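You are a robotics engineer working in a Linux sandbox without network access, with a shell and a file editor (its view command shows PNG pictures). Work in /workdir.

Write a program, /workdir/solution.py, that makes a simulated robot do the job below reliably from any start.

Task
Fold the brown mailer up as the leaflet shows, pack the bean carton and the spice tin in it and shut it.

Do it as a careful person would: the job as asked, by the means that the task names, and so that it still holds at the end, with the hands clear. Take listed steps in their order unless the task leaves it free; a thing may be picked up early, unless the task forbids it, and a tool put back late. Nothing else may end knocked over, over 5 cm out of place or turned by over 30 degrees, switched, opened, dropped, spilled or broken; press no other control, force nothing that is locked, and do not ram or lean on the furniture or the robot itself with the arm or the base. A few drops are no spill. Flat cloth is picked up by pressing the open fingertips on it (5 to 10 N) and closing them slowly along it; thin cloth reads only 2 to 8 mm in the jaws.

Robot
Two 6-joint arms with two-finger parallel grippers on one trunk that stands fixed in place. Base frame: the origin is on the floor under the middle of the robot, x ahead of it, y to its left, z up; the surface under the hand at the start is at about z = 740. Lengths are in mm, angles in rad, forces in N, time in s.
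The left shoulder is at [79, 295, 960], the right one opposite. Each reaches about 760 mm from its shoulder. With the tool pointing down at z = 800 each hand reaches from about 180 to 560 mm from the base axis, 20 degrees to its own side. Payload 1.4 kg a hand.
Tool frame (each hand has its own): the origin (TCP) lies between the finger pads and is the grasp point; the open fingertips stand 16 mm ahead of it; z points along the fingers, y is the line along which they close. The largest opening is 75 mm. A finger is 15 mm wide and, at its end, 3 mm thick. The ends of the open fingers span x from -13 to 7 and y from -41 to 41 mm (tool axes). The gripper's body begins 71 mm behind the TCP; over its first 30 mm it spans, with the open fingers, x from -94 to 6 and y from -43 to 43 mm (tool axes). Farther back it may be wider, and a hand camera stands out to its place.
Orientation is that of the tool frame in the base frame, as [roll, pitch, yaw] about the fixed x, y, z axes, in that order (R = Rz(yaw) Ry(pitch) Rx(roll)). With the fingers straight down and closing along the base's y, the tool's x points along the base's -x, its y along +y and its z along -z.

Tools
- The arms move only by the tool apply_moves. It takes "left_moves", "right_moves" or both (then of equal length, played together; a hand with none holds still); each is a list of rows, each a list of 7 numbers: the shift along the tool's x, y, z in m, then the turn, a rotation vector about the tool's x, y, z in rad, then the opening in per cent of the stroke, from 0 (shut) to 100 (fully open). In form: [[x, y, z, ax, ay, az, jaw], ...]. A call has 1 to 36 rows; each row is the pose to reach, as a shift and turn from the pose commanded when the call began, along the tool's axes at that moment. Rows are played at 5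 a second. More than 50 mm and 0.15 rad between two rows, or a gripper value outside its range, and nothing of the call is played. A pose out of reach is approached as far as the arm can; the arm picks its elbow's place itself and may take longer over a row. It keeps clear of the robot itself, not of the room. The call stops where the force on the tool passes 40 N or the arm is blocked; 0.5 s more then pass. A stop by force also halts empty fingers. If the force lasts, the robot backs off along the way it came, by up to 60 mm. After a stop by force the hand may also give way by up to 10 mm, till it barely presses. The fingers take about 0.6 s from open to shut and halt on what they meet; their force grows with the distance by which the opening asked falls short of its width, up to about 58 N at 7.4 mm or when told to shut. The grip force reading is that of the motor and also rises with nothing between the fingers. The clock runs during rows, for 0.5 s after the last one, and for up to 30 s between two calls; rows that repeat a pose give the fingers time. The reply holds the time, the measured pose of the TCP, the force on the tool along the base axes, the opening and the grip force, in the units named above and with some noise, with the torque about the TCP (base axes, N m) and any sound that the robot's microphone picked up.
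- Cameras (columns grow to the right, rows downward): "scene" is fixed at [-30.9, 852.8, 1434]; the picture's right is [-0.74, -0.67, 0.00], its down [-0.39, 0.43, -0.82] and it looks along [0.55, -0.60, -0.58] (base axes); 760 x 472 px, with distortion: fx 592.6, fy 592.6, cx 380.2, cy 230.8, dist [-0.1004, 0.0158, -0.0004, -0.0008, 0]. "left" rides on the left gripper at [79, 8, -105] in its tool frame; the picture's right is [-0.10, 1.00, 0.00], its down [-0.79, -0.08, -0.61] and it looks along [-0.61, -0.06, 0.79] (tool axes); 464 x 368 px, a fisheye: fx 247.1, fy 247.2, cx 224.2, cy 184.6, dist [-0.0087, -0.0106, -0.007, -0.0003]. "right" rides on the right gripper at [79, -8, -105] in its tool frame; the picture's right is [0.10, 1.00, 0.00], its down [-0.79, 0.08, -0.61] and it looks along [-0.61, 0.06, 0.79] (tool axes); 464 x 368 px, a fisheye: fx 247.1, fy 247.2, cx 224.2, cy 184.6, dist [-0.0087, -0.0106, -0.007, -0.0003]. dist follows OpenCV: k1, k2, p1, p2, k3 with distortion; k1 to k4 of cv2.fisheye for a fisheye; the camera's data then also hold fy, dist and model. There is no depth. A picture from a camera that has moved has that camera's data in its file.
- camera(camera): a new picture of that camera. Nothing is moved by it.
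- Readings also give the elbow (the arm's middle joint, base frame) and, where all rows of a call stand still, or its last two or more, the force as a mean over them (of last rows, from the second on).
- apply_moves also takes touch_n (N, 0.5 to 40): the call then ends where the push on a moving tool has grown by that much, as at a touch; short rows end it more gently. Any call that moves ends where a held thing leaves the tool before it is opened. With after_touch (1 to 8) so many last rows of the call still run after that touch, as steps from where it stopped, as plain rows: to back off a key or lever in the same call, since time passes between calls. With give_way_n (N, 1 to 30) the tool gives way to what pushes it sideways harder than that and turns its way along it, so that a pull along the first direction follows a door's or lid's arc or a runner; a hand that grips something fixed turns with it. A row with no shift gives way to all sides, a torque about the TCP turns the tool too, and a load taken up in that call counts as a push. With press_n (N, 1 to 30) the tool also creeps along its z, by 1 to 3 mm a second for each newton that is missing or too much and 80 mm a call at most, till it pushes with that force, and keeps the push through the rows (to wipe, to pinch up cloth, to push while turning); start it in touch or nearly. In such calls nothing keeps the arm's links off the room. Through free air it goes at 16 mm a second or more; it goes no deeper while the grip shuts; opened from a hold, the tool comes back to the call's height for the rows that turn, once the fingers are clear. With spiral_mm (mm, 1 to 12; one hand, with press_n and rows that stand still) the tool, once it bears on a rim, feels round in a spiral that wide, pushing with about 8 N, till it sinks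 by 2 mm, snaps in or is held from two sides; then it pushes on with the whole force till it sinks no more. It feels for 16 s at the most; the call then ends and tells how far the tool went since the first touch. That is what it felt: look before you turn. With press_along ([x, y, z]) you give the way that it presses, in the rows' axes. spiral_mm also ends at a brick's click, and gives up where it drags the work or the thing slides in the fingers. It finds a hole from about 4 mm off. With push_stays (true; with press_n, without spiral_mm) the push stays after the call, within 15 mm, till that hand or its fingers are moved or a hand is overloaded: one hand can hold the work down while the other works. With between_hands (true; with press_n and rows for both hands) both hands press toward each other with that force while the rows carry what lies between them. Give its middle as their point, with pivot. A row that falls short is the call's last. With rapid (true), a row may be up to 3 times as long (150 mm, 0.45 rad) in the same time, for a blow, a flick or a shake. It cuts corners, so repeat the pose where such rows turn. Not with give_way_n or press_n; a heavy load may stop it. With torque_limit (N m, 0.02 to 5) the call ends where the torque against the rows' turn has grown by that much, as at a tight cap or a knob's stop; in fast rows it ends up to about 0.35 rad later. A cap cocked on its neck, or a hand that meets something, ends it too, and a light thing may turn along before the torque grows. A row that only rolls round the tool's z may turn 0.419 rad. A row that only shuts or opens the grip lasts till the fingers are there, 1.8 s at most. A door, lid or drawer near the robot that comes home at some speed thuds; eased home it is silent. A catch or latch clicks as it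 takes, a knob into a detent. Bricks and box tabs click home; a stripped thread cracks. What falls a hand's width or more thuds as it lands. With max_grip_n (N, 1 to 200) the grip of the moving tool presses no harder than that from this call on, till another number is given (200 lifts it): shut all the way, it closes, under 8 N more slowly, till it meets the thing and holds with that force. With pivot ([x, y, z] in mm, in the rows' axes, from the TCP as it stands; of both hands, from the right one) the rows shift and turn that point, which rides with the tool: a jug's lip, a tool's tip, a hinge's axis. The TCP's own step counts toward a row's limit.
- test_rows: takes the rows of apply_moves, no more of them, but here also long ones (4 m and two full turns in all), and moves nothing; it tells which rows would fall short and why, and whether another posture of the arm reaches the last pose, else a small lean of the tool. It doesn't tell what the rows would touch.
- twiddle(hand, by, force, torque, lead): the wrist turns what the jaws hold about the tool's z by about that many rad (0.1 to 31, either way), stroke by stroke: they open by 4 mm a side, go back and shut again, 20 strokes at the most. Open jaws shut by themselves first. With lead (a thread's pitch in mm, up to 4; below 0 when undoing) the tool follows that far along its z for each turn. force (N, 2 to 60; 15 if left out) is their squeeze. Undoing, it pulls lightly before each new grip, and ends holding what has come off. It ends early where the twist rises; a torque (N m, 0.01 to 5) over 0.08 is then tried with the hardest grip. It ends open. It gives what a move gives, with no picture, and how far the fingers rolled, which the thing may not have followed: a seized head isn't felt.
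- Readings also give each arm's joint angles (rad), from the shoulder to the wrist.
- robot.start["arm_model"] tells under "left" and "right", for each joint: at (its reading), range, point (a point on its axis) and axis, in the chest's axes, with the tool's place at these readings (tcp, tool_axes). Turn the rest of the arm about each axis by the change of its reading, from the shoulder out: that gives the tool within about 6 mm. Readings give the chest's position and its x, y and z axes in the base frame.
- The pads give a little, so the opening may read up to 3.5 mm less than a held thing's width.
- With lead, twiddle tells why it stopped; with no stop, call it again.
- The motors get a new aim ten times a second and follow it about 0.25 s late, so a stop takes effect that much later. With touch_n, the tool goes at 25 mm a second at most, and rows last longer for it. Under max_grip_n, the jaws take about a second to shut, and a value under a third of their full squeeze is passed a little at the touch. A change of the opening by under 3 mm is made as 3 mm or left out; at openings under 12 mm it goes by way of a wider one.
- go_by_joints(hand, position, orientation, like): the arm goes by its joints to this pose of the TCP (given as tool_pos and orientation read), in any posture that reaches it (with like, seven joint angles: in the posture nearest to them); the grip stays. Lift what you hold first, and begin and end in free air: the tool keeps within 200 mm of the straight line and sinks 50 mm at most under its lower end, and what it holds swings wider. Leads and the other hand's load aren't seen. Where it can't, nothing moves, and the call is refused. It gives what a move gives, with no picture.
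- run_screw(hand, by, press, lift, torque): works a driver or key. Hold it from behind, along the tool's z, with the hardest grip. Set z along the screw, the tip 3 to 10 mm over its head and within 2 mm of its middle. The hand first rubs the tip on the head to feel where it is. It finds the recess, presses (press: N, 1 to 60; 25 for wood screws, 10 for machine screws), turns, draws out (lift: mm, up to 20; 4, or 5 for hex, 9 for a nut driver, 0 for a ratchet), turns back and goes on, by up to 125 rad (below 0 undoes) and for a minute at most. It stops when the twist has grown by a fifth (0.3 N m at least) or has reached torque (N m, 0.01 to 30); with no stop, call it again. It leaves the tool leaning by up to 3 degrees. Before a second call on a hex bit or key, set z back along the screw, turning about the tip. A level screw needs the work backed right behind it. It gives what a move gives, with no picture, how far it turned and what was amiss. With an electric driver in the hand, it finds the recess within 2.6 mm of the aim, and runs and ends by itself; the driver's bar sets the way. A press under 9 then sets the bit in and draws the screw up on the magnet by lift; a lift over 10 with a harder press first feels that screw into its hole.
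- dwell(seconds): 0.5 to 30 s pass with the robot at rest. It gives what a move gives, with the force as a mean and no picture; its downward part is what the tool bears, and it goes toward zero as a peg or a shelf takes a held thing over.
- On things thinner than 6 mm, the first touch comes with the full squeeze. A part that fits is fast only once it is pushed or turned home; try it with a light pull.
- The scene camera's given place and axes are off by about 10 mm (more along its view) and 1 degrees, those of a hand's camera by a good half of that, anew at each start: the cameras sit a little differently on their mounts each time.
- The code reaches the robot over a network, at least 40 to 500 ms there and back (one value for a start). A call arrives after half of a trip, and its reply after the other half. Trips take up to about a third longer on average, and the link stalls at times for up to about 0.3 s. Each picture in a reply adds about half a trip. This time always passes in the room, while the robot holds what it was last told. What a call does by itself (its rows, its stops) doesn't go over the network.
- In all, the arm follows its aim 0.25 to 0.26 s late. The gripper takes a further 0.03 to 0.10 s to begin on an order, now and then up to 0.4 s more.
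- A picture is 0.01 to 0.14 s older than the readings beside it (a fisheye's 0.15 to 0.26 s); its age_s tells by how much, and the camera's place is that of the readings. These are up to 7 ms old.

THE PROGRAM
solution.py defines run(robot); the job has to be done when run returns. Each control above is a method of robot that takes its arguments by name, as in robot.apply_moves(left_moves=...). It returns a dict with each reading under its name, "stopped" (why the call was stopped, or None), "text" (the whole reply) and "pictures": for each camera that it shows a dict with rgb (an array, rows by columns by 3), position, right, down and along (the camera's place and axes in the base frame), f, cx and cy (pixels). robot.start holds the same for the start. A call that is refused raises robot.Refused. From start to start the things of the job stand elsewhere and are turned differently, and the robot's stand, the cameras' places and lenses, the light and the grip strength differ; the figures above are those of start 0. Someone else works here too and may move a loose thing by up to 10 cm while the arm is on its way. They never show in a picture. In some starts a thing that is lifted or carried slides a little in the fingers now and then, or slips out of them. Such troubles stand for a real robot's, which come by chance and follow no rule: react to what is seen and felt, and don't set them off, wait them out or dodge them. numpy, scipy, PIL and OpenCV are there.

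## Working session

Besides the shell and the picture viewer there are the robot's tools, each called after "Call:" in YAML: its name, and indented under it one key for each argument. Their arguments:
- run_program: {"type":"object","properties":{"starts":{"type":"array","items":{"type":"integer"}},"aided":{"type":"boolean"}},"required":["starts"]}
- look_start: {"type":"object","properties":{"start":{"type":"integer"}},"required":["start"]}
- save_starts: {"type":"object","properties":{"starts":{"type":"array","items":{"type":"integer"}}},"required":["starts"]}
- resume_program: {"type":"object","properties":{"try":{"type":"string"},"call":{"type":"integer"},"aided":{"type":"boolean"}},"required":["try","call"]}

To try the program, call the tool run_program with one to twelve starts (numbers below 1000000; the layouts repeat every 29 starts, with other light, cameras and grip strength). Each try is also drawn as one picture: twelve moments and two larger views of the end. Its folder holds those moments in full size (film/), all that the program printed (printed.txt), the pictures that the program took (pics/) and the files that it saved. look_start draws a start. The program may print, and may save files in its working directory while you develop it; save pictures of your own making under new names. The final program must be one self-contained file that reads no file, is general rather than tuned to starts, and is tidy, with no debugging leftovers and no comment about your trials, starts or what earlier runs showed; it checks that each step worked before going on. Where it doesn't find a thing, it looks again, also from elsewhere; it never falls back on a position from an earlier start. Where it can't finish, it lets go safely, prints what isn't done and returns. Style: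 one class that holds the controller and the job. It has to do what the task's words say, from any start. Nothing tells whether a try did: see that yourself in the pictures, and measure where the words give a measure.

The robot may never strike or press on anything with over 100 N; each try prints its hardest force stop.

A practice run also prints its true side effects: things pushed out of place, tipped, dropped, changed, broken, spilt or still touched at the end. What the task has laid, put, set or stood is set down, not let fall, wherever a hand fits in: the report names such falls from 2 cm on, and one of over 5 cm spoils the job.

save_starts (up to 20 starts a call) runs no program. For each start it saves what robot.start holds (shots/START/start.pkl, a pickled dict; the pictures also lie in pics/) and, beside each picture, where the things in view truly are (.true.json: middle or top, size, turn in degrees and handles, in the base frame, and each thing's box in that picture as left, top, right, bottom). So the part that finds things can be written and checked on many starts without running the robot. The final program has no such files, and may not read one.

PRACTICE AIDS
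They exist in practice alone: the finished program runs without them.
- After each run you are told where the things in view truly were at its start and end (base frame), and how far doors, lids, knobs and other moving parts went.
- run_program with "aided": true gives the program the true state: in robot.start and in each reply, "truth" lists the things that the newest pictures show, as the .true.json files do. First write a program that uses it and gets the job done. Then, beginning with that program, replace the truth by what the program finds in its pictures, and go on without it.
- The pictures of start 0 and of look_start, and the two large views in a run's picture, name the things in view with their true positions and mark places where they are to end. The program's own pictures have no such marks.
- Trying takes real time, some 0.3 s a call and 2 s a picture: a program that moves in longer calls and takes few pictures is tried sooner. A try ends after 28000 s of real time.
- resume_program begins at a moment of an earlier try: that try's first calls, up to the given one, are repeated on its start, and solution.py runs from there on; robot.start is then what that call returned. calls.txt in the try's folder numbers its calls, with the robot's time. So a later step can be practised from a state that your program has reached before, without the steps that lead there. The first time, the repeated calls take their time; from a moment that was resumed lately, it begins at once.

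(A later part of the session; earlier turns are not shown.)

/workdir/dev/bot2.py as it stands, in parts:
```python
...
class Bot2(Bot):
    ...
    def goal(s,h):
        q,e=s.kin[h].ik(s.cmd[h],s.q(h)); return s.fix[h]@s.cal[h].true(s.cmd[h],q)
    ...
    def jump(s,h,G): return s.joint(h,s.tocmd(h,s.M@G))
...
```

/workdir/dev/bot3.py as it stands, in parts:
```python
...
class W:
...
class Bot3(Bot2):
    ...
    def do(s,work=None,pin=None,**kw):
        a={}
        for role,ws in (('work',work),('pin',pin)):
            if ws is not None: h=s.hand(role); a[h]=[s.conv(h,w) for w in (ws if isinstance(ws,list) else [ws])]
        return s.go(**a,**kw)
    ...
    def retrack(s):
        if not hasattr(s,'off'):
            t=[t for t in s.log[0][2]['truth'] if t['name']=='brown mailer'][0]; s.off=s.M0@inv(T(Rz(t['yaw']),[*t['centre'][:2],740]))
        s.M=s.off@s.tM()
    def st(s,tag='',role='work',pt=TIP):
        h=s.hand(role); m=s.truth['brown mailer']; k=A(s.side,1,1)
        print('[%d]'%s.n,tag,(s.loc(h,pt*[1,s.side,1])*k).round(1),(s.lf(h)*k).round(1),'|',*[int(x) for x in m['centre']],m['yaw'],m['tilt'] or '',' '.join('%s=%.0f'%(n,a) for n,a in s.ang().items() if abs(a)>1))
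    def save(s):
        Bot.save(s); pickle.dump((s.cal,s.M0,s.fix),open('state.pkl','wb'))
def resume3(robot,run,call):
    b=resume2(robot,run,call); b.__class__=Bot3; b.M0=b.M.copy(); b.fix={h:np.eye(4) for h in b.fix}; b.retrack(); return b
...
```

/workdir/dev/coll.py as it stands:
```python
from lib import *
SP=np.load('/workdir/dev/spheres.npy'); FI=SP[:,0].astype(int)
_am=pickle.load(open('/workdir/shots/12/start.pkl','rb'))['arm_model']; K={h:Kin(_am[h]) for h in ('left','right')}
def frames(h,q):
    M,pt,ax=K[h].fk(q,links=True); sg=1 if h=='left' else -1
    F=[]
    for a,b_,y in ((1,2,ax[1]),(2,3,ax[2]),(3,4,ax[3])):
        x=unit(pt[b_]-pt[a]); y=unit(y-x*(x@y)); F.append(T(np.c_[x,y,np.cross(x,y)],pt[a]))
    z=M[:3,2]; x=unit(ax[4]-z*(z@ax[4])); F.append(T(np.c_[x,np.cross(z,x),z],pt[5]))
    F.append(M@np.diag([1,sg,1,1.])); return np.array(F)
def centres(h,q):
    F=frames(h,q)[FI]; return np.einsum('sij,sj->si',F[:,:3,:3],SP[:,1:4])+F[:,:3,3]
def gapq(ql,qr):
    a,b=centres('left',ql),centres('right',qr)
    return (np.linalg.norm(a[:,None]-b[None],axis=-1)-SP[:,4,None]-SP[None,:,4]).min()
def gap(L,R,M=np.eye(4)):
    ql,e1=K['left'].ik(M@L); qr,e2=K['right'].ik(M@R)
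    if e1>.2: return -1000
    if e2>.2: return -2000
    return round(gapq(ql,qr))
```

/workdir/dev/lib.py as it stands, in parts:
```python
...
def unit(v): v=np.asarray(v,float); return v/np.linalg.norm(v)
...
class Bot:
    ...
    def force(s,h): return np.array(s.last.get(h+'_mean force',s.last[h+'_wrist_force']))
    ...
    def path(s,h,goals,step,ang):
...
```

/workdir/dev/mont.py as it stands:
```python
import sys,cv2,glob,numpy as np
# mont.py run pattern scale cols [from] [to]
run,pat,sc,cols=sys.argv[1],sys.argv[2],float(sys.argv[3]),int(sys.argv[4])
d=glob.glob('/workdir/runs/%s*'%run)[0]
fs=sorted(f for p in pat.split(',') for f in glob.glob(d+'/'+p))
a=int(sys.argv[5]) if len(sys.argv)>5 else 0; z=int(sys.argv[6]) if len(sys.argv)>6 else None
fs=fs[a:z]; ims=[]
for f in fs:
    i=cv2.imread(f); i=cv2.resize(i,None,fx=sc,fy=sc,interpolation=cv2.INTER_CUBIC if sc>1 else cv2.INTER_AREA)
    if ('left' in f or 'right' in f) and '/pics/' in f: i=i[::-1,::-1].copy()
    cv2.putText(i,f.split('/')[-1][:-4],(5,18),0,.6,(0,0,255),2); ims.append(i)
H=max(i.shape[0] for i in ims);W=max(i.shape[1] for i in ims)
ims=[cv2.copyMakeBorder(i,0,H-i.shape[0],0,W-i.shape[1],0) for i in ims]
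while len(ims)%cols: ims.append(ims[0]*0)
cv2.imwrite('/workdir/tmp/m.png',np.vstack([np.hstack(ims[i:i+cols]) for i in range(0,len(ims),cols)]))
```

Call:
resume_program:
  try: "013_start12"
  call: 38
  aided: true

```text
start 12: the program ran to its end; ended at 163 s after 31 calls; force stops 0; side effects: sampler is still touched; picture: runs/034_start12/film.png
truly, at the start (base frame, mm): brown mailer middle [376.0, -12.0, 741.0], turned -94.0 degrees; bean carton middle [499.0, 350.0, 751.0], turned -21.0 degrees; brown mailer inside top [380.0, -13.0, 743.0], turned -94.0 degrees; spice tin middle [559.0, -252.0, 749.0], turned -167.0 degrees; brown mailer right inner wall middle [361.0, -223.0, 741.0], turned to 0.0 degrees (shut 90.0, open 0.0); brown mailer right wall top middle [364.0, -187.0, 741.0], turned to 0.0 degrees (shut 90.0, open 0.0); brown mailer right outer wall middle [367.0, -149.0, 741.0], turned to 0.0 degrees (shut 90.0, open 0.0); brown mailer right front ear middle [273.0, -133.0, 741.0], turned to -0.0 degrees (shut 90.0, open 0.0); brown mailer left inner wall middle [391.0, 199.0, 741.0], turned to 0.0 degrees (shut 90.0, open 0.0); brown mailer right back ear middle [461.0, -146.0, 741.0], turned to 0.0 degrees (shut 90.0, open 0.0); brown mailer left wall top middle [388.0, 162.0, 741.0], turned to 0.0 degrees (shut 90.0, open 0.0); brown mailer left front ear middle [291.0, 122.0, 741.0], turned to -0.0 degrees (shut 90.0, open 0.0)
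truly, at the end (base frame, mm): brown mailer middle [384.0, -15.0, 741.0], turned -90.0 degrees; bean carton middle [499.0, 350.0, 751.0], turned -21.0 degrees; brown mailer inside top [388.0, -15.0, 743.0], turned -90.0 degrees; spice tin middle [559.0, -252.0, 749.0], turned -167.0 degrees; brown mailer back wall middle [480.0, -15.0, 742.0], turned to 0.0 degrees (shut 90.0, open 0.0); brown mailer right front ear middle [294.0, -143.0, 754.0], turned to -0.0 degrees (shut 90.0, open 0.0); brown mailer front wall middle [292.0, -16.0, 754.0], turned to 21.9 degrees (shut 90.0, open 0.0); brown mailer left outer wall middle [384.0, 122.0, 742.0], turned to 0.0 degrees (shut 90.0, open 0.0); brown mailer left back ear middle [478.0, 113.0, 742.0], turned to 0.0 degrees (shut 90.0, open 0.0); brown mailer left wall top middle [383.0, 160.0, 742.0], turned to -0.0 degrees (shut 90.0, open 0.0); brown mailer left front ear middle [292.0, 112.0, 754.0], turned to -0.0 degrees (shut 90.0, open 0.0); brown mailer lid middle [574.0, -14.0, 742.0], turned to -0.0 degrees (shut 90.0, open 0.0); brown mailer right outer wall middle [385.0, -153.0, 742.0], turned to 0.0 degrees (shut 90.0, open 0.0); brown mailer left inner wall middle [383.0, 196.0, 742.0], turned to -0.0 degrees (shut 90.0, open 0.0); brown mailer left lid wing middle [574.0, 104.0, 742.0], turned to 0.0 degrees (shut 90.0, open 0.0); brown mailer right wall top middle [386.0, -190.0, 742.0], turned to -0.0 degrees (shut 90.0, open 0.0)
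truly, parts that move: brown mailer right inner wall turns from 90 (shut) to 0 (open) degrees: 0 at the start, 0 to 0 on the way, -0 at the end; brown mailer right wall top turns from 90 (shut) to 0 (open) degrees: 0 at the start, 0 to 0 on the way, -0 at the end; brown mailer right outer wall turns from 90 (shut) to 0 (open) degrees: 0 at the start, 0 to 0 on the way, 0 at the end; brown mailer right front ear turns from 90 (shut) to 0 (open) degrees: -0 at the start, -0 to -0 on the way, -0 at the end; brown mailer left inner wall turns from 90 (shut) to 0 (open) degrees: 0 at the start, 0 to 0 on the way, -0 at the end; brown mailer right back ear turns from 90 (shut) to 0 (open) degrees: 0 at the start, 0 to 0 on the way, 0 at the end; brown mailer left wall top turns from 90 (shut) to 0 (open) degrees: 0 at the start, 0 to 0 on the way, -0 at the end; brown mailer left front ear turns from 90 (shut) to 0 (open) degrees: -0 at the start, -0 to -0 on the way, -0 at the end
[45] load [  23.5 -127.4    1.5] [  3.4 -16.4   3.1] | 376 -12 741 -94.0  
[46] lift [  9.7 -58.6  54.7] [-0.6 -0.  -1.7] | 376 -12 741 -94.0  
[47] free [  23.9 -147.7   55.9] [-1.6  1.  -0.7] | 376 -12 741 -94.0  
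[50] load [  22.5 -128.3    0.5] [  0.8 -15.1   0.8] | 376 -12 741 -94.0  
[51] lift [  23.  -104.6   50.7] [  0.3 -12.7   6.7] | 376 -12 741 -94.0  front=49
[52] free [  25.7 -149.2   57.3] [-2.1  1.4 -0.7] | 376 -12 741 -94.0  front=22
[57] 90 [ 68.5 -42.7  62.9] [ 1.1 -2.3  0.2] | 385 -15 741 -90.0  front=22
[58] rest [  76.2 -128.5   22.3] [0.4 0.  1.3] | 385 -15 741 -90.0  front=22
[59] 110 [ 71.2 -24.5  57.7] [ 0.8 -2.3  0.4] | 385 -15 741 -90.0  front=22
[60] rest [  75.9 -129.4   21.5] [-0.1 -0.2  2. ] | 385 -15 741 -90.0  front=22
[61] 130 [ 74.9 -13.2  45.7] [ 0.7 -2.2  0.7] | 385 -15 741 -90.0  front=22
[62] rest [  76.6 -127.6   20.7] [0.5 0.6 2.2] | 385 -15 741 -90.0  front=22
[63] 145 [76.4 -7.  33.6] [ 0.4 -2.6  0.5] | 385 -15 741 -90.0  front=22
[64] rest [  75.9 -131.8   15.6] [-0.   0.3  2.2] | 385 -15 741 -90.0  front=22
[65] 155 [78.6 -7.3 25.2] [ 0.8 -2.3  0.6] | 385 -15 741 -90.0  front=22
[66] rest [  76.8 -130.8   16.7] [ 1.5 -0.6  0.9] | 385 -15 741 -90.0  front=22
[67] 165 [80.7 -7.9 14.9] [ 0.1 -0.9  1.2] | 385 -15 741 -90.0  front=22
[68] rest [  76.4 -131.    16.6] [-0.2  0.1  1.9] | 385 -15 741 -90.0  front=22
[69] later [  76.2 -131.    16.3] [0.6 0.1 1.2] | 384 -15 741 -90.0  front=22
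```

```bash
cd /workdir; python dev/mont.py 013 'pics/*scene.png' 0.8 2 0 2 2>/dev/null; ls runs/013_start12 runs/013_start12/pics | head -40; python - <<'E'
import cv2,glob,numpy as np
ims=[cv2.resize(cv2.imread(glob.glob('/workdir/shots/%d/pics/*scene.png'%k)[0]),None,fx=.5,fy=.5,interpolation=cv2.INTER_AREA) for k in (1,3,5,7,9,12,14,17,20,22,25,27)]
H=max(i.shape[0] for i in ims);W=max(i.shape[1] for i in ims)
ims=[cv2.copyMakeBorder(i,0,H-i.shape[0],0,W-i.shape[1],0) for i in ims]
cv2.imwrite('/workdir/tmp/m.png',np.vstack([np.hstack(ims[i:i+4]) for i in range(0,12,4)]))
E
```

```text
runs/013_start12:
calls.txt
film
film.png
log.pkl
pics
printed.txt
solution.py
state.pkl

runs/013_start12/pics:
000_left.json
000_left.png
000_right.json
000_right.png
000_scene.json
000_scene.png
003_left.json
003_left.png
007_left.json
007_left.png
011_left.json
011_left.png
014_left.json
014_left.png
018_left.json
018_left.png
023_right.json
023_right.png
026_right.json
026_right.png
030_right.json
030_right.png
034_right.json
034_right.png
038_right.json
038_right.png
044_left.json
044_left.png
047_left.json
```

View /workdir/tmp/m.png

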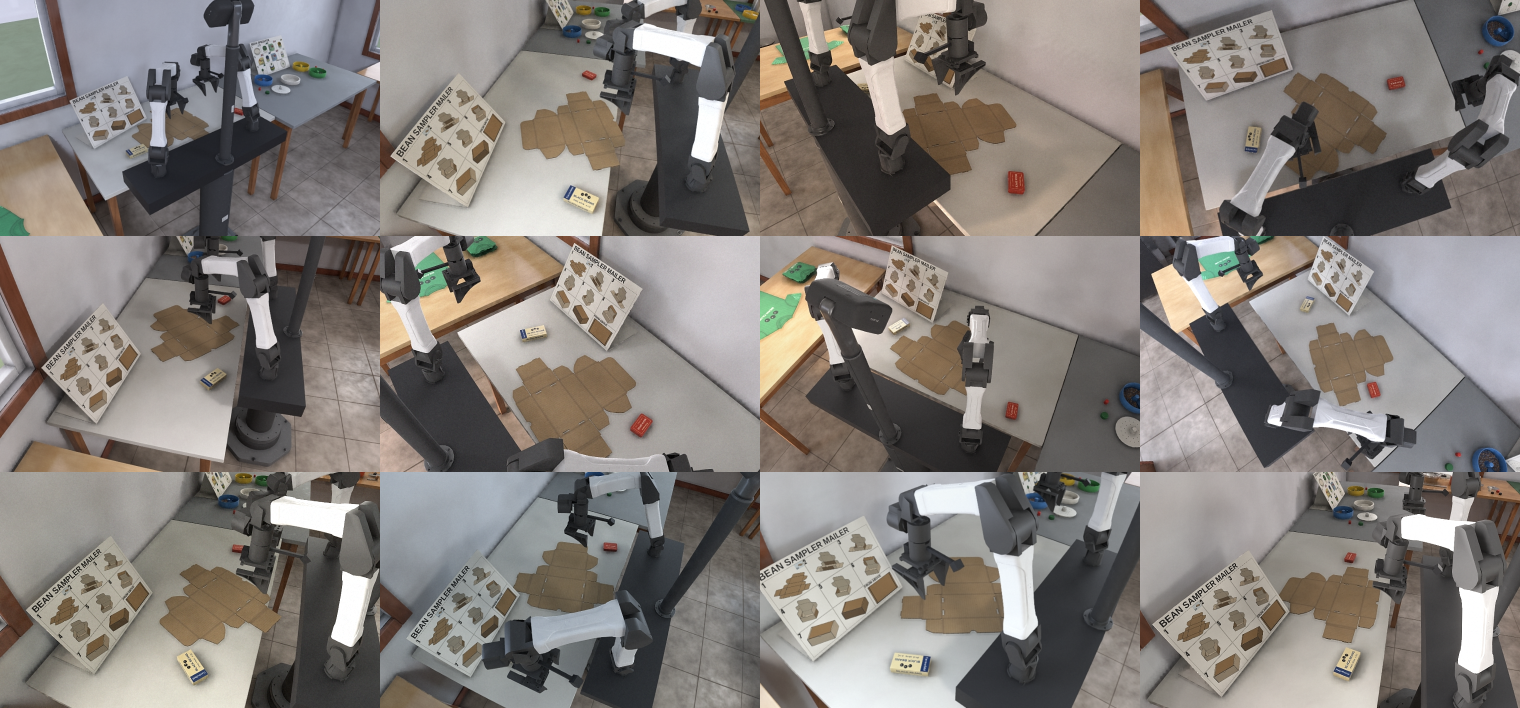

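```bash
cd /workdir; cat >> dev/ops.py <<'E'
def world(b): 
    b.M=np.eye(4)
def park(b,name,h,to,yaw=None):
    t=b.truth[name]; c=A(*t['centre']); world(b); y=t['yaw']
    az=(y-np.degrees(np.arctan2(c[1]-(300 if h=='left' else -300),c[0]-60))+90)%180-90+np.degrees(np.arctan2(c[1]-(300 if h=='left' else -300),c[0]-60))
    R=aim(az,0); O=A(0,0,0)
    b.jump(h,at(R,[c[0],c[1],800]))
    b.go(**{h:[(at(R,[c[0],c[1],790]),100),at(R,[c[0],c[1],743])]},hold=2)
    b.go(**{h:(None,0)},max_grip_n=12,hold=3); print(b.last[h+'_finger_gap'])
    R2=aim(az if yaw is None else yaw,0)
    b.go(**{h:[at(R,[c[0],c[1],790]),at(R2,[*to,790]),at(R2,[*to,750])]},hold=1)
    b.go(**{h:at(R2,[*to,742])},step=4,hold=1)
    b.go(**{h:(None,100)},hold=2,max_grip_n=200); b.go(**{h:[at(R2,[*to,810]),(None,0)]})
def drag(b,goal,r=105,N=10):
    """goal: x,y,yaw of the blank"""
    RL,RR=aim(-60,22),aim(60,22)
    for it in range(6):
        b.retrack(); M=b.M.copy(); world(b); c=M[:2,3]; yaw=np.degrees(np.arctan2(M[1,0],M[0,0]))
        dy=(goal[2]-yaw+180)%360-180; d=A(*goal[:2])-c; print('drag',c,yaw)
        if abs(dy)<4 and np.linalg.norm(d)<10: break
        dy=np.clip(dy,-50,50)
        P=lambda k,sg,z,F=None: (lambda G,h:G if F is None else b.push(h,G,F))(at(RL if sg>0 else RR,A(*(c+d*k),z)+Rz(dy*(k-.5))@A(0,sg*r,0)),'left' if sg>0 else 'right')
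        both=lambda L,**kw: b.go(left=[P(k,1,z,F) for k,z,F in L],right=[P(k,-1,z,F) for k,z,F in L],**kw)
        for h,sg in (('left',1),('right',-1)):
            if np.linalg.norm(b.loc(h)-P(0,sg,790)[:3,3])>150: b.jump(h,P(0,sg,790))
        both([(0,765,None),(0,750,None)],hold=1)
        n=int(max(np.linalg.norm(d),abs(dy)*r/57)/14)+1
        both([(0,742,-Z*N*k) for k in (0,.5,1,1)]+[(k,742,-Z*N) for k in np.linspace(0,1,n+1)]+[(1,742,-Z*N*k) for k in (1,1,.5,0)]+[(1,765,None)])
    b.retrack()
E
cat > solution.py <<'E'
import sys; sys.path.insert(0,'/workdir/dev')
from ops import *
def run(robot):
    b=resume3(robot,'013',38); print(b.loc('left'),b.loc('right'))
    b.do(pin=W(aim(30,25),[-70,0,50]))
    park(b,'spice tin','right',(400,-540),-20)
    drag(b,(370,-40,-180))
    b.st('end'); b.pic('scene')
    b.save()
E
```

```text
(no output)
```

Call:
resume_program:
  try: "013_start12"
  call: 38
  aided: true

```text
start 12: the program crashed; ended at 55 s after 2 calls; force stops 0; side effects: none; picture: runs/035_start12/film.png
truly, at the start (base frame, mm): brown mailer middle [376.0, -12.0, 741.0], turned -94.0 degrees; bean carton middle [499.0, 350.0, 751.0], turned -21.0 degrees; brown mailer inside top [380.0, -13.0, 743.0], turned -94.0 degrees; spice tin middle [559.0, -252.0, 749.0], turned -167.0 degrees; brown mailer right inner wall middle [361.0, -223.0, 741.0], turned to 0.0 degrees (shut 90.0, open 0.0); brown mailer right wall top middle [364.0, -187.0, 741.0], turned to 0.0 degrees (shut 90.0, open 0.0); brown mailer right outer wall middle [367.0, -149.0, 741.0], turned to 0.0 degrees (shut 90.0, open 0.0); brown mailer right front ear middle [273.0, -133.0, 741.0], turned to -0.0 degrees (shut 90.0, open 0.0); brown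 mailer left inner wall middle [391.0, 199.0, 741.0], turned to 0.0 degrees (shut 90.0, open 0.0); brown mailer right back ear middle [461.0, -146.0, 741.0], turned to 0.0 degrees (shut 90.0, open 0.0); brown mailer left wall top middle [388.0, 162.0, 741.0], turned to 0.0 degrees (shut 90.0, open 0.0); brown mailer left front ear middle [291.0, 122.0, 741.0], turned to -0.0 degrees (shut 90.0, open 0.0)
truly, at the end (base frame, mm): brown mailer middle [376.0, -12.0, 741.0], turned -94.0 degrees; bean carton middle [499.0, 350.0, 751.0], turned -21.0 degrees; brown mailer inside top [380.0, -13.0, 743.0], turned -94.0 degrees; spice tin middle [559.0, -252.0, 749.0], turned -167.0 degrees; brown mailer left outer wall middle [386.0, 125.0, 742.0], turned to 0.0 degrees (shut 90.0, open 0.0); brown mailer left wall top middle [388.0, 162.0, 742.0], turned to -0.0 degrees (shut 90.0, open 0.0); brown mailer left back ear middle [479.0, 108.0, 742.0], turned to 0.0 degrees (shut 90.0, open 0.0); brown mailer left front ear middle [291.0, 122.0, 742.0], turned to 0.0 degrees (shut 90.0, open 0.0); brown mailer front wall middle [281.0, -6.0, 742.0], turned to 0.0 degrees (shut 90.0, open 0.0); brown mailer back wall middle [472.0, -19.0, 741.0], turned to -0.0 degrees (shut 90.0, open 0.0); brown mailer left inner wall middle [391.0, 199.0, 742.0], turned to -0.0 degrees (shut 90.0, open 0.0); brown mailer right inner wall middle [361.0, -223.0, 741.0], turned to 0.0 degrees (shut 90.0, open 0.0); brown mailer right wall top middle [364.0, -187.0, 741.0], turned to 0.0 degrees (shut 90.0, open 0.0); brown mailer left lid wing middle [574.0, 92.0, 741.0], turned to 0.0 degrees (shut 90.0, open 0.0); brown mailer lid middle [565.0, -25.0, 741.0], turned to -0.0 degrees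 (shut 90.0, open 0.0); brown mailer right outer wall middle [367.0, -149.0, 741.0], turned to -0.0 degrees (shut 90.0, open 0.0)
truly, parts that move: brown mailer right inner wall turns from 90 (shut) to 0 (open) degrees: 0 at the start, 0 to 0 on the way, 0 at the end; brown mailer right wall top turns from 90 (shut) to 0 (open) degrees: 0 at the start, 0 to 0 on the way, 0 at the end; brown mailer right outer wall turns from 90 (shut) to 0 (open) degrees: 0 at the start, 0 to 0 on the way, -0 at the end; brown mailer right front ear turns from 90 (shut) to 0 (open) degrees: -0 at the start, -0 to -0 on the way, -0 at the end; brown mailer left inner wall turns from 90 (shut) to 0 (open) degrees: 0 at the start, 0 to 0 on the way, -0 at the end; brown mailer right back ear turns from 90 (shut) to 0 (open) degrees: 0 at the start, 0 to 0 on the way, 0 at the end; brown mailer left wall top turns from 90 (shut) to 0 (open) degrees: 0 at the start, 0 to 0 on the way, -0 at the end; brown mailer left front ear turns from 90 (shut) to 0 (open) degrees: -0 at the start, -0 to -0 on the way, 0 at the end
[-51.9   -2.11  -0.44] [274.72 -58.99 140.92]
   unreachable right [ 563.87 -250.88  816.  ] 20.1 [ 0.11  1.21  0.6   1.31  1.57 -0.12]
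Traceback (most recent call last):
  File "solution.py", line 6, in run
    park(b,'spice tin','right',(400,-540),-20)
    ~~~~^^^^^^^^^^^^^^^^^^^^^^^^^^^^^^^^^^^^^^
  File "/workdir/dev/ops.py", line 39, in park
    b.jump(h,at(R,[c[0],c[1],800]))
    ~~~~~~^^^^^^^^^^^^^^^^^^^^^^^^^
  File "/workdir/dev/bot2.py", line 23, in jump
    def jump(s,h,G): return s.joint(h,s.tocmd(h,s.M@G))
                            ~~~~~~~^^^^^^^^^^^^^^^^^^^^
  File "/workdir/dev/lib.py", line 94, in joint
    r=s.call('go_by_joints',hand=h,position=list(G[:3,3]),orientation=list(R2rpy(G[:3,:3]))); s.cmd[h]=G.copy(); s.log[-1][3][h]=G.copy(); return r
  File "/workdir/dev/lib.py", line 86, in call
    r=getattr(s.r,name)(**kw); s.n+=1; s.note(r,name,kw); return r
Refused: it found no way there; nothing moved
```

```bash
cd /workdir; sed -i 's/R=aim(az,0); O=A(0,0,0)/R=aim(az,15)/; s/R2=aim(az if yaw is None else yaw,0)/R2=aim(az if yaw is None else yaw,15)/' dev/ops.py; python - <<'E'
import sys; sys.path.insert(0,'/workdir/dev')
from ops import *
import box as BX
for tl in (0,10,20,30,45):
  o=[]
  for z in (745,800,860,950):
    r=300
    while BX.K['right'].ik(at(aim(0,tl),[60+r,-300,z]))[1]<.2: r+=10
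    o.append(r-10)
  print(tl,o)
print(np.degrees(BX.K['right'].rng))
E
```

```text
0 [480, 470, 460, 390]
10 [530, 520, 500, 460]
20 [570, 560, 550, 510]
30 [620, 610, 600, 560]
45 [680, 680, 660, 640]
[[-148.  173.]
 [ -88.  118.]
 [   2.  175.]
 [ -88.   88.]
 [   2.  178.]
 [-118.  118.]]
```

Call:
resume_program:
  try: "013_start12"
  call: 38
  aided: true

```text
start 12: the program ran to its end; ended at 110 s after 22 calls; force stops 0; side effects: none; picture: runs/036_start12/film.png
truly, at the start (base frame, mm): brown mailer middle [376.0, -12.0, 741.0], turned -94.0 degrees; bean carton middle [499.0, 350.0, 751.0], turned -21.0 degrees; brown mailer inside top [380.0, -13.0, 743.0], turned -94.0 degrees; spice tin middle [559.0, -252.0, 749.0], turned -167.0 degrees; brown mailer right inner wall middle [361.0, -223.0, 741.0], turned to 0.0 degrees (shut 90.0, open 0.0); brown mailer right wall top middle [364.0, -187.0, 741.0], turned to 0.0 degrees (shut 90.0, open 0.0); brown mailer right outer wall middle [367.0, -149.0, 741.0], turned to 0.0 degrees (shut 90.0, open 0.0); brown mailer right front ear middle [273.0, -133.0, 741.0], turned to -0.0 degrees (shut 90.0, open 0.0); brown mailer left inner wall middle [391.0, 199.0, 741.0], turned to 0.0 degrees (shut 90.0, open 0.0); brown mailer right back ear middle [461.0, -146.0, 741.0], turned to 0.0 degrees (shut 90.0, open 0.0); brown mailer left wall top middle [388.0, 162.0, 741.0], turned to 0.0 degrees (shut 90.0, open 0.0); brown mailer left front ear middle [291.0, 122.0, 741.0], turned to -0.0 degrees (shut 90.0, open 0.0)
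truly, at the end (base frame, mm): brown mailer middle [389.0, -45.0, 742.0], turned -165.0 degrees; bean carton middle [499.0, 350.0, 751.0], turned -21.0 degrees; brown mailer front wall middle [365.0, 47.0, 742.0], turned to -0.0 degrees (shut 90.0, open 0.0); brown mailer back wall middle [413.0, -138.0, 742.0], turned to -0.0 degrees (shut 90.0, open 0.0); brown mailer right back ear middle [290.0, -169.0, 742.0], turned to 0.0 degrees (shut 90.0, open 0.0); brown mailer left front ear middle [489.0, 78.0, 742.0], turned to 0.0 degrees (shut 90.0, open 0.0); brown mailer lid middle [437.0, -228.0, 741.0], turned to 0.0 degrees (shut 90.0, open 0.0); brown mailer right lid wing middle [324.0, -259.0, 742.0], turned to 0.0 degrees (shut 90.0, open 0.0); brown mailer right outer wall middle [256.0, -80.0, 742.0], turned to 0.0 degrees (shut 90.0, open 0.0); brown mailer right wall top middle [220.0, -90.0, 742.0], turned to 0.0 degrees (shut 90.0, open 0.0); brown mailer right front ear middle [242.0, 14.0, 742.0], turned to 0.1 degrees (shut 90.0, open 0.0); brown mailer left outer wall middle [522.0, -10.0, 742.0], turned to 0.0 degrees (shut 90.0, open 0.0); brown mailer right inner wall middle [184.0, -99.0, 742.0], turned to 0.0 degrees (shut 90.0, open 0.0); brown mailer left back ear middle [536.0, -104.0, 742.0], turned to 0.1 degrees (shut 90.0, open 0.0); brown mailer left wall top middle [558.0, -1.0, 742.0], turned to -0.0 degrees (shut 90.0, open 0.0); brown mailer tuck flap middle [460.0, -316.0, 742.0], turned to 0.0 degrees (shut 90.0, open 0.0)
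truly, parts that move: brown mailer right inner wall turns from 90 (shut) to 0 (open) degrees: 0 at the start, 0 to 0 on the way, 0 at the end; brown mailer right wall top turns from 90 (shut) to 0 (open) degrees: 0 at the start, 0 to 0 on the way, 0 at the end; brown mailer right outer wall turns from 90 (shut) to 0 (open) degrees: 0 at the start, 0 to 0 on the way, 0 at the end; brown mailer right front ear turns from 90 (shut) to 0 (open) degrees: -0 at the start, -0 to 0.1 on the way, 0.1 at the end; brown mailer left inner wall turns from 90 (shut) to 0 (open) degrees: 0 at the start, 0 to 0 on the way, 0 at the end; brown mailer right back ear turns from 90 (shut) to 0 (open) degrees: 0 at the start, 0 to 0 on the way, 0 at the end; brown mailer left wall top turns from 90 (shut) to 0 (open) degrees: 0 at the start, 0 to 0 on the way, -0 at the end; brown mailer left front ear turns from 90 (shut) to 0 (open) degrees: -0 at the start, -0 to -0 on the way, 0 at the end
[-51.9   -2.11  -0.44] [274.72 -58.99 140.92]
49.8
drag [371.44 -11.81] -94.27093535267272
drag [367.33 -35.79] -119.2709353526727
drag [384.27 -47.87] -140.27093535267272
drag [391.27 -47.91] -152.27093535267272
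drag [391.28 -46.91] -158.27093535267272
drag [388.28 -44.89] -163.27093535267272
[59] end [49.7 89.9 23.1] [-1.2  0.3 -1. ] | 389 -45 742 -165.0
```

```bash
cd /workdir; python - <<'E'
s=open('dev/ops.py').read()
a=s.index('def drag(')
s=s[:a]+'''def drag(b,goal,r=120,N=12,mu=.4,its=6):
    """goal: x,y,yaw of the blank"""
    Rs={'left':aim(-60,22),'right':aim(60,22)}; SG={'left':1,'right':-1}
    for it in range(its):
        b.retrack(); M=b.M.copy(); world(b); c=M[:2,3]; yaw=np.degrees(np.arctan2(M[1,0],M[0,0]))
        dy=(goal[2]-yaw+180)%360-180; d=A(*goal[:2])-c; print('drag',c,yaw)
        if abs(dy)<3 and np.linalg.norm(d)<8: break
        dy=np.clip(dy,-50,50)
        p=lambda h,k,z: A(*(c+d*k),z)+Rz(dy*(k-.5))@A(0,SG[h]*r,0)
        def P(h,k,z,n=0,t=0): return b.push(h,at(Rs[h],p(h,k,z)),N*(-Z*n+t*mu*unit(p(h,k+.01,z)-p(h,k,z))))
        both=lambda L,**kw: b.go(**{h:[P(h,*l) for l in L] for h in SG},**kw)
        for h in SG:
            if np.linalg.norm(b.loc(h)-p(h,0,790))>150: b.jump(h,P(h,0,790))
        both([(0,765),(0,750)],hold=1)
        n=int(max(np.linalg.norm(d),abs(dy)*r/57)/14)+1
        both([(0,742,k) for k in (0,.5,1,1)],hold=1)
        for h in SG: print('  down',b.loc(h)-p(h,0,742),b.force(h))
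        both([(k,742,1,1) for k in np.linspace(0,1,n+1)],hold=1)
        for h in SG: print('  end',b.loc(h)-p(h,1,742),b.force(h))
        both([(1,742,k) for k in (1,.5,0)]+[(1,765)])
    b.retrack()
'''
open('dev/ops.py','w').write(s)
E
cat > solution.py <<'E'
import sys; sys.path.insert(0,'/workdir/dev')
from ops import *
def run(robot):
    b=resume3(robot,'036',47)
    drag(b,(370,-40,-180),its=3)
    b.st('end')
    b.save()
E
cat runs/036_start12/calls.txt | sed -n 38,52p | cut -c1-100
```

```text
38 52.7 s camera
39 54.2 s apply_moves
40 55.9 s go_by_joints
41 57.7 s apply_moves
42 61.1 s apply_moves
43 65.3 s apply_moves
44 67.0 s apply_moves
45 69.9 s apply_moves
46 72.4 s apply_moves
47 74.2 s go_by_joints
48 76.0 s apply_moves
49 80.4 s apply_moves
50 82.5 s apply_moves
51 86.8 s apply_moves
52 88.9 s apply_moves
```

Call:
resume_program:
  try: "036_start12"
  call: 47
  aided: true

```text
start 12: the program ran to its end; ended at 102 s after 14 calls; force stops 0; side effects: none; picture: runs/037_start12/film.png
truly, at the start (base frame, mm): brown mailer middle [376.0, -12.0, 741.0], turned -94.0 degrees; bean carton middle [499.0, 350.0, 751.0], turned -21.0 degrees; brown mailer inside top [380.0, -13.0, 743.0], turned -94.0 degrees; spice tin middle [559.0, -252.0, 749.0], turned -167.0 degrees; brown mailer right inner wall middle [361.0, -223.0, 741.0], turned to 0.0 degrees (shut 90.0, open 0.0); brown mailer right wall top middle [364.0, -187.0, 741.0], turned to 0.0 degrees (shut 90.0, open 0.0); brown mailer right outer wall middle [367.0, -149.0, 741.0], turned to 0.0 degrees (shut 90.0, open 0.0); brown mailer right front ear middle [273.0, -133.0, 741.0], turned to -0.0 degrees (shut 90.0, open 0.0); brown mailer left inner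 wall middle [391.0, 199.0, 741.0], turned to 0.0 degrees (shut 90.0, open 0.0); brown mailer right back ear middle [461.0, -146.0, 741.0], turned to 0.0 degrees (shut 90.0, open 0.0); brown mailer left wall top middle [388.0, 162.0, 741.0], turned to 0.0 degrees (shut 90.0, open 0.0); brown mailer left front ear middle [291.0, 122.0, 741.0], turned to -0.0 degrees (shut 90.0, open 0.0)
truly, at the end (base frame, mm): brown mailer middle [331.0, -32.0, 742.0], turned -142.0 degrees; bean carton middle [499.0, 350.0, 751.0], turned -21.0 degrees; brown mailer inside top [333.0, -35.0, 743.0], turned -142.0 degrees; brown mailer left outer wall middle [440.0, 52.0, 742.0], turned to -0.0 degrees (shut 90.0, open 0.0); brown mailer left wall top middle [469.0, 74.0, 742.0], turned to 0.0 degrees (shut 90.0, open 0.0); brown mailer right back ear middle [287.0, -185.0, 742.0], turned to 0.1 degrees (shut 90.0, open 0.0); brown mailer left front ear middle [375.0, 120.0, 742.0], turned to 0.0 degrees (shut 90.0, open 0.0); brown mailer left inner wall middle [499.0, 97.0, 742.0], turned to -0.0 degrees (shut 90.0, open 0.0); brown mailer back wall middle [389.0, -108.0, 742.0], turned to -0.0 degrees (shut 90.0, open 0.0); brown mailer right lid wing middle [353.0, -254.0, 742.0], turned to 0.1 degrees (shut 90.0, open 0.0); brown mailer right outer wall middle [222.0, -116.0, 742.0], turned to 0.0 degrees (shut 90.0, open 0.0); brown mailer left back ear middle [489.0, -29.0, 742.0], turned to 0.0 degrees (shut 90.0, open 0.0); brown mailer lid middle [446.0, -182.0, 742.0], turned to 0.0 degrees (shut 90.0, open 0.0); brown mailer right wall top middle [192.0, -139.0, 742.0], turned to 0.1 degrees (shut 90.0, open 0.0); brown mailer front wall middle [273.0, 43.0, 742.0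], turned to 0.0 degrees (shut 90.0, open 0.0); brown mailer right inner wall middle [163.0, -161.0, 742.0], turned to 0.0 degrees (shut 90.0, open 0.0)
truly, parts that move: brown mailer right inner wall turns from 90 (shut) to 0 (open) degrees: 0 at the start, 0 to 0 on the way, 0 at the end; brown mailer right wall top turns from 90 (shut) to 0 (open) degrees: 0 at the start, 0 to 0.1 on the way, 0.1 at the end; brown mailer right outer wall turns from 90 (shut) to 0 (open) degrees: 0 at the start, 0 to 0 on the way, 0 at the end; brown mailer right front ear turns from 90 (shut) to 0 (open) degrees: -0 at the start, -0 to -0 on the way, 0 at the end; brown mailer left inner wall turns from 90 (shut) to 0 (open) degrees: 0 at the start, 0 to 0 on the way, -0 at the end; brown mailer right back ear turns from 90 (shut) to 0 (open) degrees: 0 at the start, 0 to 0.1 on the way, 0.1 at the end; brown mailer left wall top turns from 90 (shut) to 0 (open) degrees: 0 at the start, 0 to 0 on the way, 0 at the end; brown mailer left front ear turns from 90 (shut) to 0 (open) degrees: -0 at the start, -0 to -0 on the way, 0 at the end
drag [371.44 -11.81] -94.27093535267272
  down [-6.59  4.94 -2.39] [-0.14  0.18  7.6 ]
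  down [-7.33 -3.6  -3.18] [-0.45 -0.16  8.64]
  end [ 9.29 -2.63 -1.65] [-3.5  2.1  2. ]
  end [-3.64 -1.01 -2.75] [4.2 0.2 8.3]
drag [316.37 -27.55] -107.27093535267271
  down [-5.4   3.76 -1.4 ] [-1.73  0.59 14.75]
  down [-6.51 -2.85 -2.75] [ 0.3  -0.36 10.4 ]
  end [12.4  -0.33 -1.17] [-3.7  0.5  1.1]
  end [-4.76  0.11 -1.96] [ 3.1 -1.8  6.3]
drag [305.35 -30.5 ] -120.27093535267268
  down [-4.92  4.48 -1.18] [-1.98  1.12 11.86]
  down [-6.38 -4.   -2.68] [-1.11 -0.06 10.59]
  end [11.86 -1.75 -1.96] [-3.1  1.4  0.9]
  end [-3.47 -1.8  -2.05] [ 3.5 -2.6  8.9]
[61] end [72.5 90.3 23.5] [-0.1  0.6 -1.2] | 331 -32 742 -142.0
```

```bash
cd /workdir; cat > solution.py <<'E'
import sys; sys.path.insert(0,'/workdir/dev')
from ops import *
def run(robot):
    b=resume3(robot,'036',47); world(b)
    Rs={'left':aim(-60,22),'right':aim(60,22)}
    for P in ({'left':(365,200),'right':(350,-215)},{'left':(320,200),'right':(290,-215)}):
        b.go(**{h:[at(Rs[h],[*P[h],765]),at(Rs[h],[*P[h],750])] for h in P},hold=1)
        for z,n in [(746,0),(743,0),(741,0),(741,4),(741,8),(741,14),(741,22),(741,8),(741,0)]:
            b.go(**{h:b.push(h,at(Rs[h],[*P[h],z]),-Z*n) for h in P},hold=2)
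            print(z,n,*[(b.loc(h)-[*P[h],740]).round(1) for h in P],*[b.force(h).round(1) for h in P])
        b.go(**{h:at(Rs[h],[*P[h],765]) for h in P})
E
```

```text
(no output)
```

Call:
resume_program:
  try: "036_start12"
  call: 47
  aided: true

```text
start 12: the program ran to its end; ended at 107 s after 22 calls; force stops 0; side effects: none; picture: runs/038_start12/film.png
truly, at the start (base frame, mm): brown mailer middle [376.0, -12.0, 741.0], turned -94.0 degrees; bean carton middle [499.0, 350.0, 751.0], turned -21.0 degrees; brown mailer inside top [380.0, -13.0, 743.0], turned -94.0 degrees; spice tin middle [559.0, -252.0, 749.0], turned -167.0 degrees; brown mailer right inner wall middle [361.0, -223.0, 741.0], turned to 0.0 degrees (shut 90.0, open 0.0); brown mailer right wall top middle [364.0, -187.0, 741.0], turned to 0.0 degrees (shut 90.0, open 0.0); brown mailer right outer wall middle [367.0, -149.0, 741.0], turned to 0.0 degrees (shut 90.0, open 0.0); brown mailer right front ear middle [273.0, -133.0, 741.0], turned to -0.0 degrees (shut 90.0, open 0.0); brown mailer left inner wall middle [391.0, 199.0, 741.0], turned to 0.0 degrees (shut 90.0, open 0.0); brown mailer right back ear middle [461.0, -146.0, 741.0], turned to 0.0 degrees (shut 90.0, open 0.0); brown mailer left wall top middle [388.0, 162.0, 741.0], turned to 0.0 degrees (shut 90.0, open 0.0); brown mailer left front ear middle [291.0, 122.0, 741.0], turned to -0.0 degrees (shut 90.0, open 0.0)
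truly, at the end (base frame, mm): brown mailer middle [376.0, -12.0, 742.0], turned -94.0 degrees; bean carton middle [499.0, 350.0, 751.0], turned -21.0 degrees; brown mailer inside top [380.0, -12.0, 743.0], turned -94.0 degrees; spice tin middle [397.0, -539.0, 749.0], turned 160.0 degrees; brown mailer left inner wall middle [391.0, 199.0, 742.0], turned to 0.0 degrees (shut 90.0, open 0.0); brown mailer right inner wall middle [361.0, -223.0, 742.0], turned to 0.0 degrees (shut 90.0, open 0.0); brown mailer left wall top middle [388.0, 162.0, 742.0], turned to -0.0 degrees (shut 90.0, open 0.0); brown mailer right wall top middle [364.0, -187.0, 742.0], turned to -0.0 degrees (shut 90.0, open 0.0); brown mailer right front ear middle [273.0, -133.0, 742.0], turned to -0.0 degrees (shut 90.0, open 0.0); brown mailer left front ear middle [291.0, 122.0, 742.0], turned to 0.0 degrees (shut 90.0, open 0.0); brown mailer left outer wall middle [386.0, 125.0, 742.0], turned to -0.0 degrees (shut 90.0, open 0.0); brown mailer right outer wall middle [367.0, -149.0, 742.0], turned to 0.0 degrees (shut 90.0, open 0.0); brown mailer left back ear middle [479.0, 108.0, 742.0], turned to 0.0 degrees (shut 90.0, open 0.0); brown mailer right back ear middle [461.0, -146.0, 742.0], turned to -0.0 degrees (shut 90.0, open 0.0); brown mailer front wall middle [281.0, -6.0, 742.0], turned to 0.0 degrees (shut 90.0, open 0.0); brown mailer back wall middle [472.0, -19.0, 742.0], turned to -0.0 degrees (shut 90.0, open 0.0)
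truly, parts that move: brown mailer right inner wall turns from 90 (shut) to 0 (open) degrees: 0 at the start, 0 to 0 on the way, 0 at the end; brown mailer right wall top turns from 90 (shut) to 0 (open) degrees: 0 at the start, 0 to 0 on the way, -0 at the end; brown mailer right outer wall turns from 90 (shut) to 0 (open) degrees: 0 at the start, 0 to 0 on the way, 0 at the end; brown mailer right front ear turns from 90 (shut) to 0 (open) degrees: -0 at the start, -0 to -0 on the way, -0 at the end; brown mailer left inner wall turns from 90 (shut) to 0 (open) degrees: 0 at the start, 0 to 0 on the way, 0 at the end; brown mailer right back ear turns from 90 (shut) to 0 (open) degrees: 0 at the start, 0 to 0 on the way, -0 at the end; brown mailer left wall top turns from 90 (shut) to 0 (open) degrees: 0 at the start, 0 to 0 on the way, -0 at the end; brown mailer left front ear turns from 90 (shut) to 0 (open) degrees: -0 at the start, -0 to -0 on the way, 0 at the end
746 0 [-1.6  1.4  7. ] [-1.1 -1.4  6.6] [-0.2 -0.2  1.3] [0.1 0.1 1.2]
743 0 [-1.2  1.   4.8] [-1.2 -1.3  3.1] [-0.1 -0.2  1.7] [ 0.2 -0.1  1. ]
741 0 [-1.4  2.3  2.1] [-1.2 -1.7  0.6] [-0.3 -0.6  1.7] [-0.4 -0.1  1.7]
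741 4 [-2.7  2.9 -0.8] [-2.  -2.2 -0.1] [-1.4  0.1  1.3] [-0.8 -0.4  3.2]
741 8 [-3.9  3.4 -1.5] [-3.  -1.6 -0.9] [-0.3 -0.3  3.1] [-1.3 -0.3  7.8]
741 14 [-4.5  3.  -1.9] [-3.2 -2.7 -0.9] [-0.1 -0.1  6.1] [-0.2  0.1  9.1]
741 22 [-5.   4.3 -2.8] [-4.  -3.1 -1.6] [ 0.5  0.  18.1] [-0.1 -0.3 14.9]
741 8 [-4.3  2.  -1.6] [-2.8 -1.4 -0.5] [-1.2  0.9  9. ] [-1.  -0.5  6.3]
741 0 [-1.2  1.   0.4] [-0.2 -0.8  1. ] [-0.6  0.5 -0.1] [-0.4 -0.4 -0.1]
746 0 [-1.4  0.3  5.5] [-0.7  0.4  5.7] [-0.3  0.5  1.3] [-0.1 -0.2  1.2]
743 0 [-1.2 -0.5  3. ] [-1.5  0.6  2.6] [-0.   0.8  1.5] [-0.8 -0.6  1.6]
741 0 [-1.7 -0.3  0.9] [-1.   1.1  1.4] [0.2 0.2 1.5] [-0.1 -0.9  1.5]
741 4 [-3.7  2.  -0.5] [-3.6 -0.7 -0.3] [-0.6  0.7  1.2] [-1.1 -0.7  1. ]
741 8 [-5.1  2.3 -1.6] [-4.9 -2.  -1.4] [-0.6  0.5  1.2] [-0.2 -0.6  1.7]
741 14 [-10.3   5.1  -3.4] [-7.4 -3.5 -2.5] [-0.   0.3  1. ] [ 0.5 -0.1  5.6]
741 22 [-10.7   5.7  -4.2] [-8.1 -3.2 -3.2] [-0.5  0.8  9.4] [-0.4 -0.6 11.2]
741 8 [-10.1   4.3  -3.5] [-7.2 -2.4 -2.5] [-0.9  1.2  2.3] [ 0.4 -0.5  3.5]
741 0 [-3.4  2.2 -0.7] [-2.  -1.5  0.1] [ 0.5 -0.2 -1.6] [ 0.6  0.3 -1.5]
```

```bash
cd /workdir; python - <<'E'
s=open('dev/ops.py').read()
s=s.replace('''        both([(0,765),(0,750)],hold=1)
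''','''        both([(0,765),(0,749)]); touch(b,{h:(Rs[h],p(h,0,743)) for h in SG})
''').replace("        for h in SG: print('  down',b.loc(h)-p(h,0,742),b.force(h))\n","").replace('(0,742,k)','(0,743,k)').replace('(k,742,1,1)','(k,743,1,1)').replace('(1,742,k)','(1,743,k)').replace('p(h,1,742)','p(h,1,743)')
s+='''
def touch(b,G,show=False):
    """G: hand -> (R, point on the surface); lands and corrects the hand's height"""
    d={h:4. for h in G}
    for it in range(4):
        b.go(**{h:at(G[h][0],G[h][1]-Z*d[h]) for h in G},step=3,hold=1)
        gap={h:b.loc(h)[2]-(G[h][1][2]-d[h]) for h in G}
        if min(gap.values())>1.8: break
        for h in G: d[h]+=3*(gap[h]<=1.8)
    for h in G:
        e=G[h][1][2]-.1*gap[h]-b.loc(h)[2]; b.fix[h]=T(None,Z*e)@b.fix[h]
        if show: print('   touch',h,d[h],round(gap[h],1),round(e,1),round(b.fix[h][2,3],1),b.force(h))
'''
open('dev/ops.py','w').write(s)
E
sed -i 's/for h in SG})$/for h in SG},True)/' dev/ops.py
cat > solution.py <<'E'
import sys; sys.path.insert(0,'/workdir/dev')
from ops import *
def run(robot):
    b=resume3(robot,'036',47)
    drag(b,(370,-40,-180),its=4)
    b.st('end')
    b.save()
E
grep -n "True)" dev/ops.py
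```

```text
59:        both([(0,765),(0,749)]); touch(b,{h:(Rs[h],p(h,0,743)) for h in SG},True)
```

Call:
resume_program:
  try: "036_start12"
  call: 47
  aided: true

```text
start 12: the program ran to its end; ended at 114 s after 21 calls; force stops 0; side effects: none; picture: runs/039_start12/film.png
truly, at the start (base frame, mm): brown mailer middle [376.0, -12.0, 741.0], turned -94.0 degrees; bean carton middle [499.0, 350.0, 751.0], turned -21.0 degrees; brown mailer inside top [380.0, -13.0, 743.0], turned -94.0 degrees; spice tin middle [559.0, -252.0, 749.0], turned -167.0 degrees; brown mailer right inner wall middle [361.0, -223.0, 741.0], turned to 0.0 degrees (shut 90.0, open 0.0); brown mailer right wall top middle [364.0, -187.0, 741.0], turned to 0.0 degrees (shut 90.0, open 0.0); brown mailer right outer wall middle [367.0, -149.0, 741.0], turned to 0.0 degrees (shut 90.0, open 0.0); brown mailer right front ear middle [273.0, -133.0, 741.0], turned to -0.0 degrees (shut 90.0, open 0.0); brown mailer left inner wall middle [391.0, 199.0, 741.0], turned to 0.0 degrees (shut 90.0, open 0.0); brown mailer right back ear middle [461.0, -146.0, 741.0], turned to 0.0 degrees (shut 90.0, open 0.0); brown mailer left wall top middle [388.0, 162.0, 741.0], turned to 0.0 degrees (shut 90.0, open 0.0); brown mailer left front ear middle [291.0, 122.0, 741.0], turned to -0.0 degrees (shut 90.0, open 0.0)
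truly, at the end (base frame, mm): brown mailer middle [377.0, -43.0, 742.0], turned -170.0 degrees; bean carton middle [499.0, 350.0, 751.0], turned -21.0 degrees; brown mailer inside top [378.0, -47.0, 743.0], turned -170.0 degrees; spice tin middle [397.0, -539.0, 749.0], turned 160.0 degrees; brown mailer front wall middle [360.0, 50.0, 742.0], turned to -0.0 degrees (shut 90.0, open 0.0); brown mailer back wall middle [394.0, -138.0, 742.0], turned to -0.0 degrees (shut 90.0, open 0.0); brown mailer lid middle [411.0, -230.0, 741.0], turned to 0.0 degrees (shut 90.0, open 0.0); brown mailer right back ear middle [268.0, -159.0, 742.0], turned to 0.1 degrees (shut 90.0, open 0.0); brown mailer left front ear middle [486.0, 72.0, 742.0], turned to 0.0 degrees (shut 90.0, open 0.0); brown mailer right lid wing middle [295.0, -251.0, 742.0], turned to 0.1 degrees (shut 90.0, open 0.0); brown mailer right outer wall middle [242.0, -68.0, 742.0], turned to -0.0 degrees (shut 90.0, open 0.0); brown mailer left outer wall middle [512.0, -19.0, 742.0], turned to 0.0 degrees (shut 90.0, open 0.0); brown mailer right front ear middle [235.0, 26.0, 742.0], turned to 0.1 degrees (shut 90.0, open 0.0); brown mailer left back ear middle [519.0, -113.0, 742.0], turned to 0.1 degrees (shut 90.0, open 0.0); brown mailer tuck flap middle [427.0, -319.0, 742.0], turned to 0.0 degrees (shut 90.0, open 0.0); brown mailer left lid wing middle [526.0, -209.0, 742.0], turned to 0.1 degrees (shut 90.0, open 0.0)
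truly, parts that move: brown mailer right inner wall turns from 90 (shut) to 0 (open) degrees: 0 at the start, 0 to 0 on the way, 0 at the end; brown mailer right wall top turns from 90 (shut) to 0 (open) degrees: 0 at the start, 0 to 0.1 on the way, 0 at the end; brown mailer right outer wall turns from 90 (shut) to 0 (open) degrees: 0 at the start, 0 to 0 on the way, -0 at the end; brown mailer right front ear turns from 90 (shut) to 0 (open) degrees: -0 at the start, -0 to 0.1 on the way, 0.1 at the end; brown mailer left inner wall turns from 90 (shut) to 0 (open) degrees: 0 at the start, 0 to 0 on the way, 0 at the end; brown mailer right back ear turns from 90 (shut) to 0 (open) degrees: 0 at the start, 0 to 0.1 on the way, 0.1 at the end; brown mailer left wall top turns from 90 (shut) to 0 (open) degrees: 0 at the start, 0 to 0 on the way, 0 at the end; brown mailer left front ear turns from 90 (shut) to 0 (open) degrees: -0 at the start, -0 to -0 on the way, 0 at the end
drag [371.44 -11.81] -94.27093535267272
   touch left 7.0 3.4 3.2 3.2 [-3.5  1.8 14.1]
   touch right 7.0 2.9 3.8 3.8 [-2.8 -1.1  7.5]
  end [-1.19 -0.58 -0.97] [-5.7  3.2 10.5]
  end [ 5.43 -0.78 -0.37] [ 4.8 -3.1 11. ]
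drag [372.32 -36.82] -130.27093535267272
   touch left 4.0 3.7 -0.1 3.1 [-5.3  4.3 18.4]
   touch right 4.0 3.6 -0.0 3.8 [-4.5 -1.6  9.5]
  end [-10.24   1.87  -1.2 ] [-6.2  3.2 12.3]
  end [ 6.21 -1.48 -0.19] [ 5.7 -2.8 10.5]
drag [373.29 -44.82] -161.27093535267272
   touch left 4.0 3.2 0.5 3.6 [-2.8  2.4 13. ]
   touch right 4.0 3.5 0.2 4.0 [-4.8 -1.7 12.2]
  end [-21.73   0.18  -1.22] [-11.2   2.3  20.4]
  end [ 7.25 -1.95 -0.6 ] [ 6.3 -1.3  9.3]
drag [373.29 -43.82] -166.27093535267272
   touch left 4.0 3.8 -0.1 3.5 [-1.   1.4 13. ]
   touch right 4.0 3.4 0.3 4.2 [-3.6 -2.4 14.2]
  end [-18.45   0.41  -1.07] [-9.8  0.5 17.2]
  end [ 7.31 -2.33 -0.58] [ 5.8 -2.  10.8]
[68] end [ 33.1 113.1  24.4] [-0.1  0.3 -2. ] | 377 -43 742 -170.0
```

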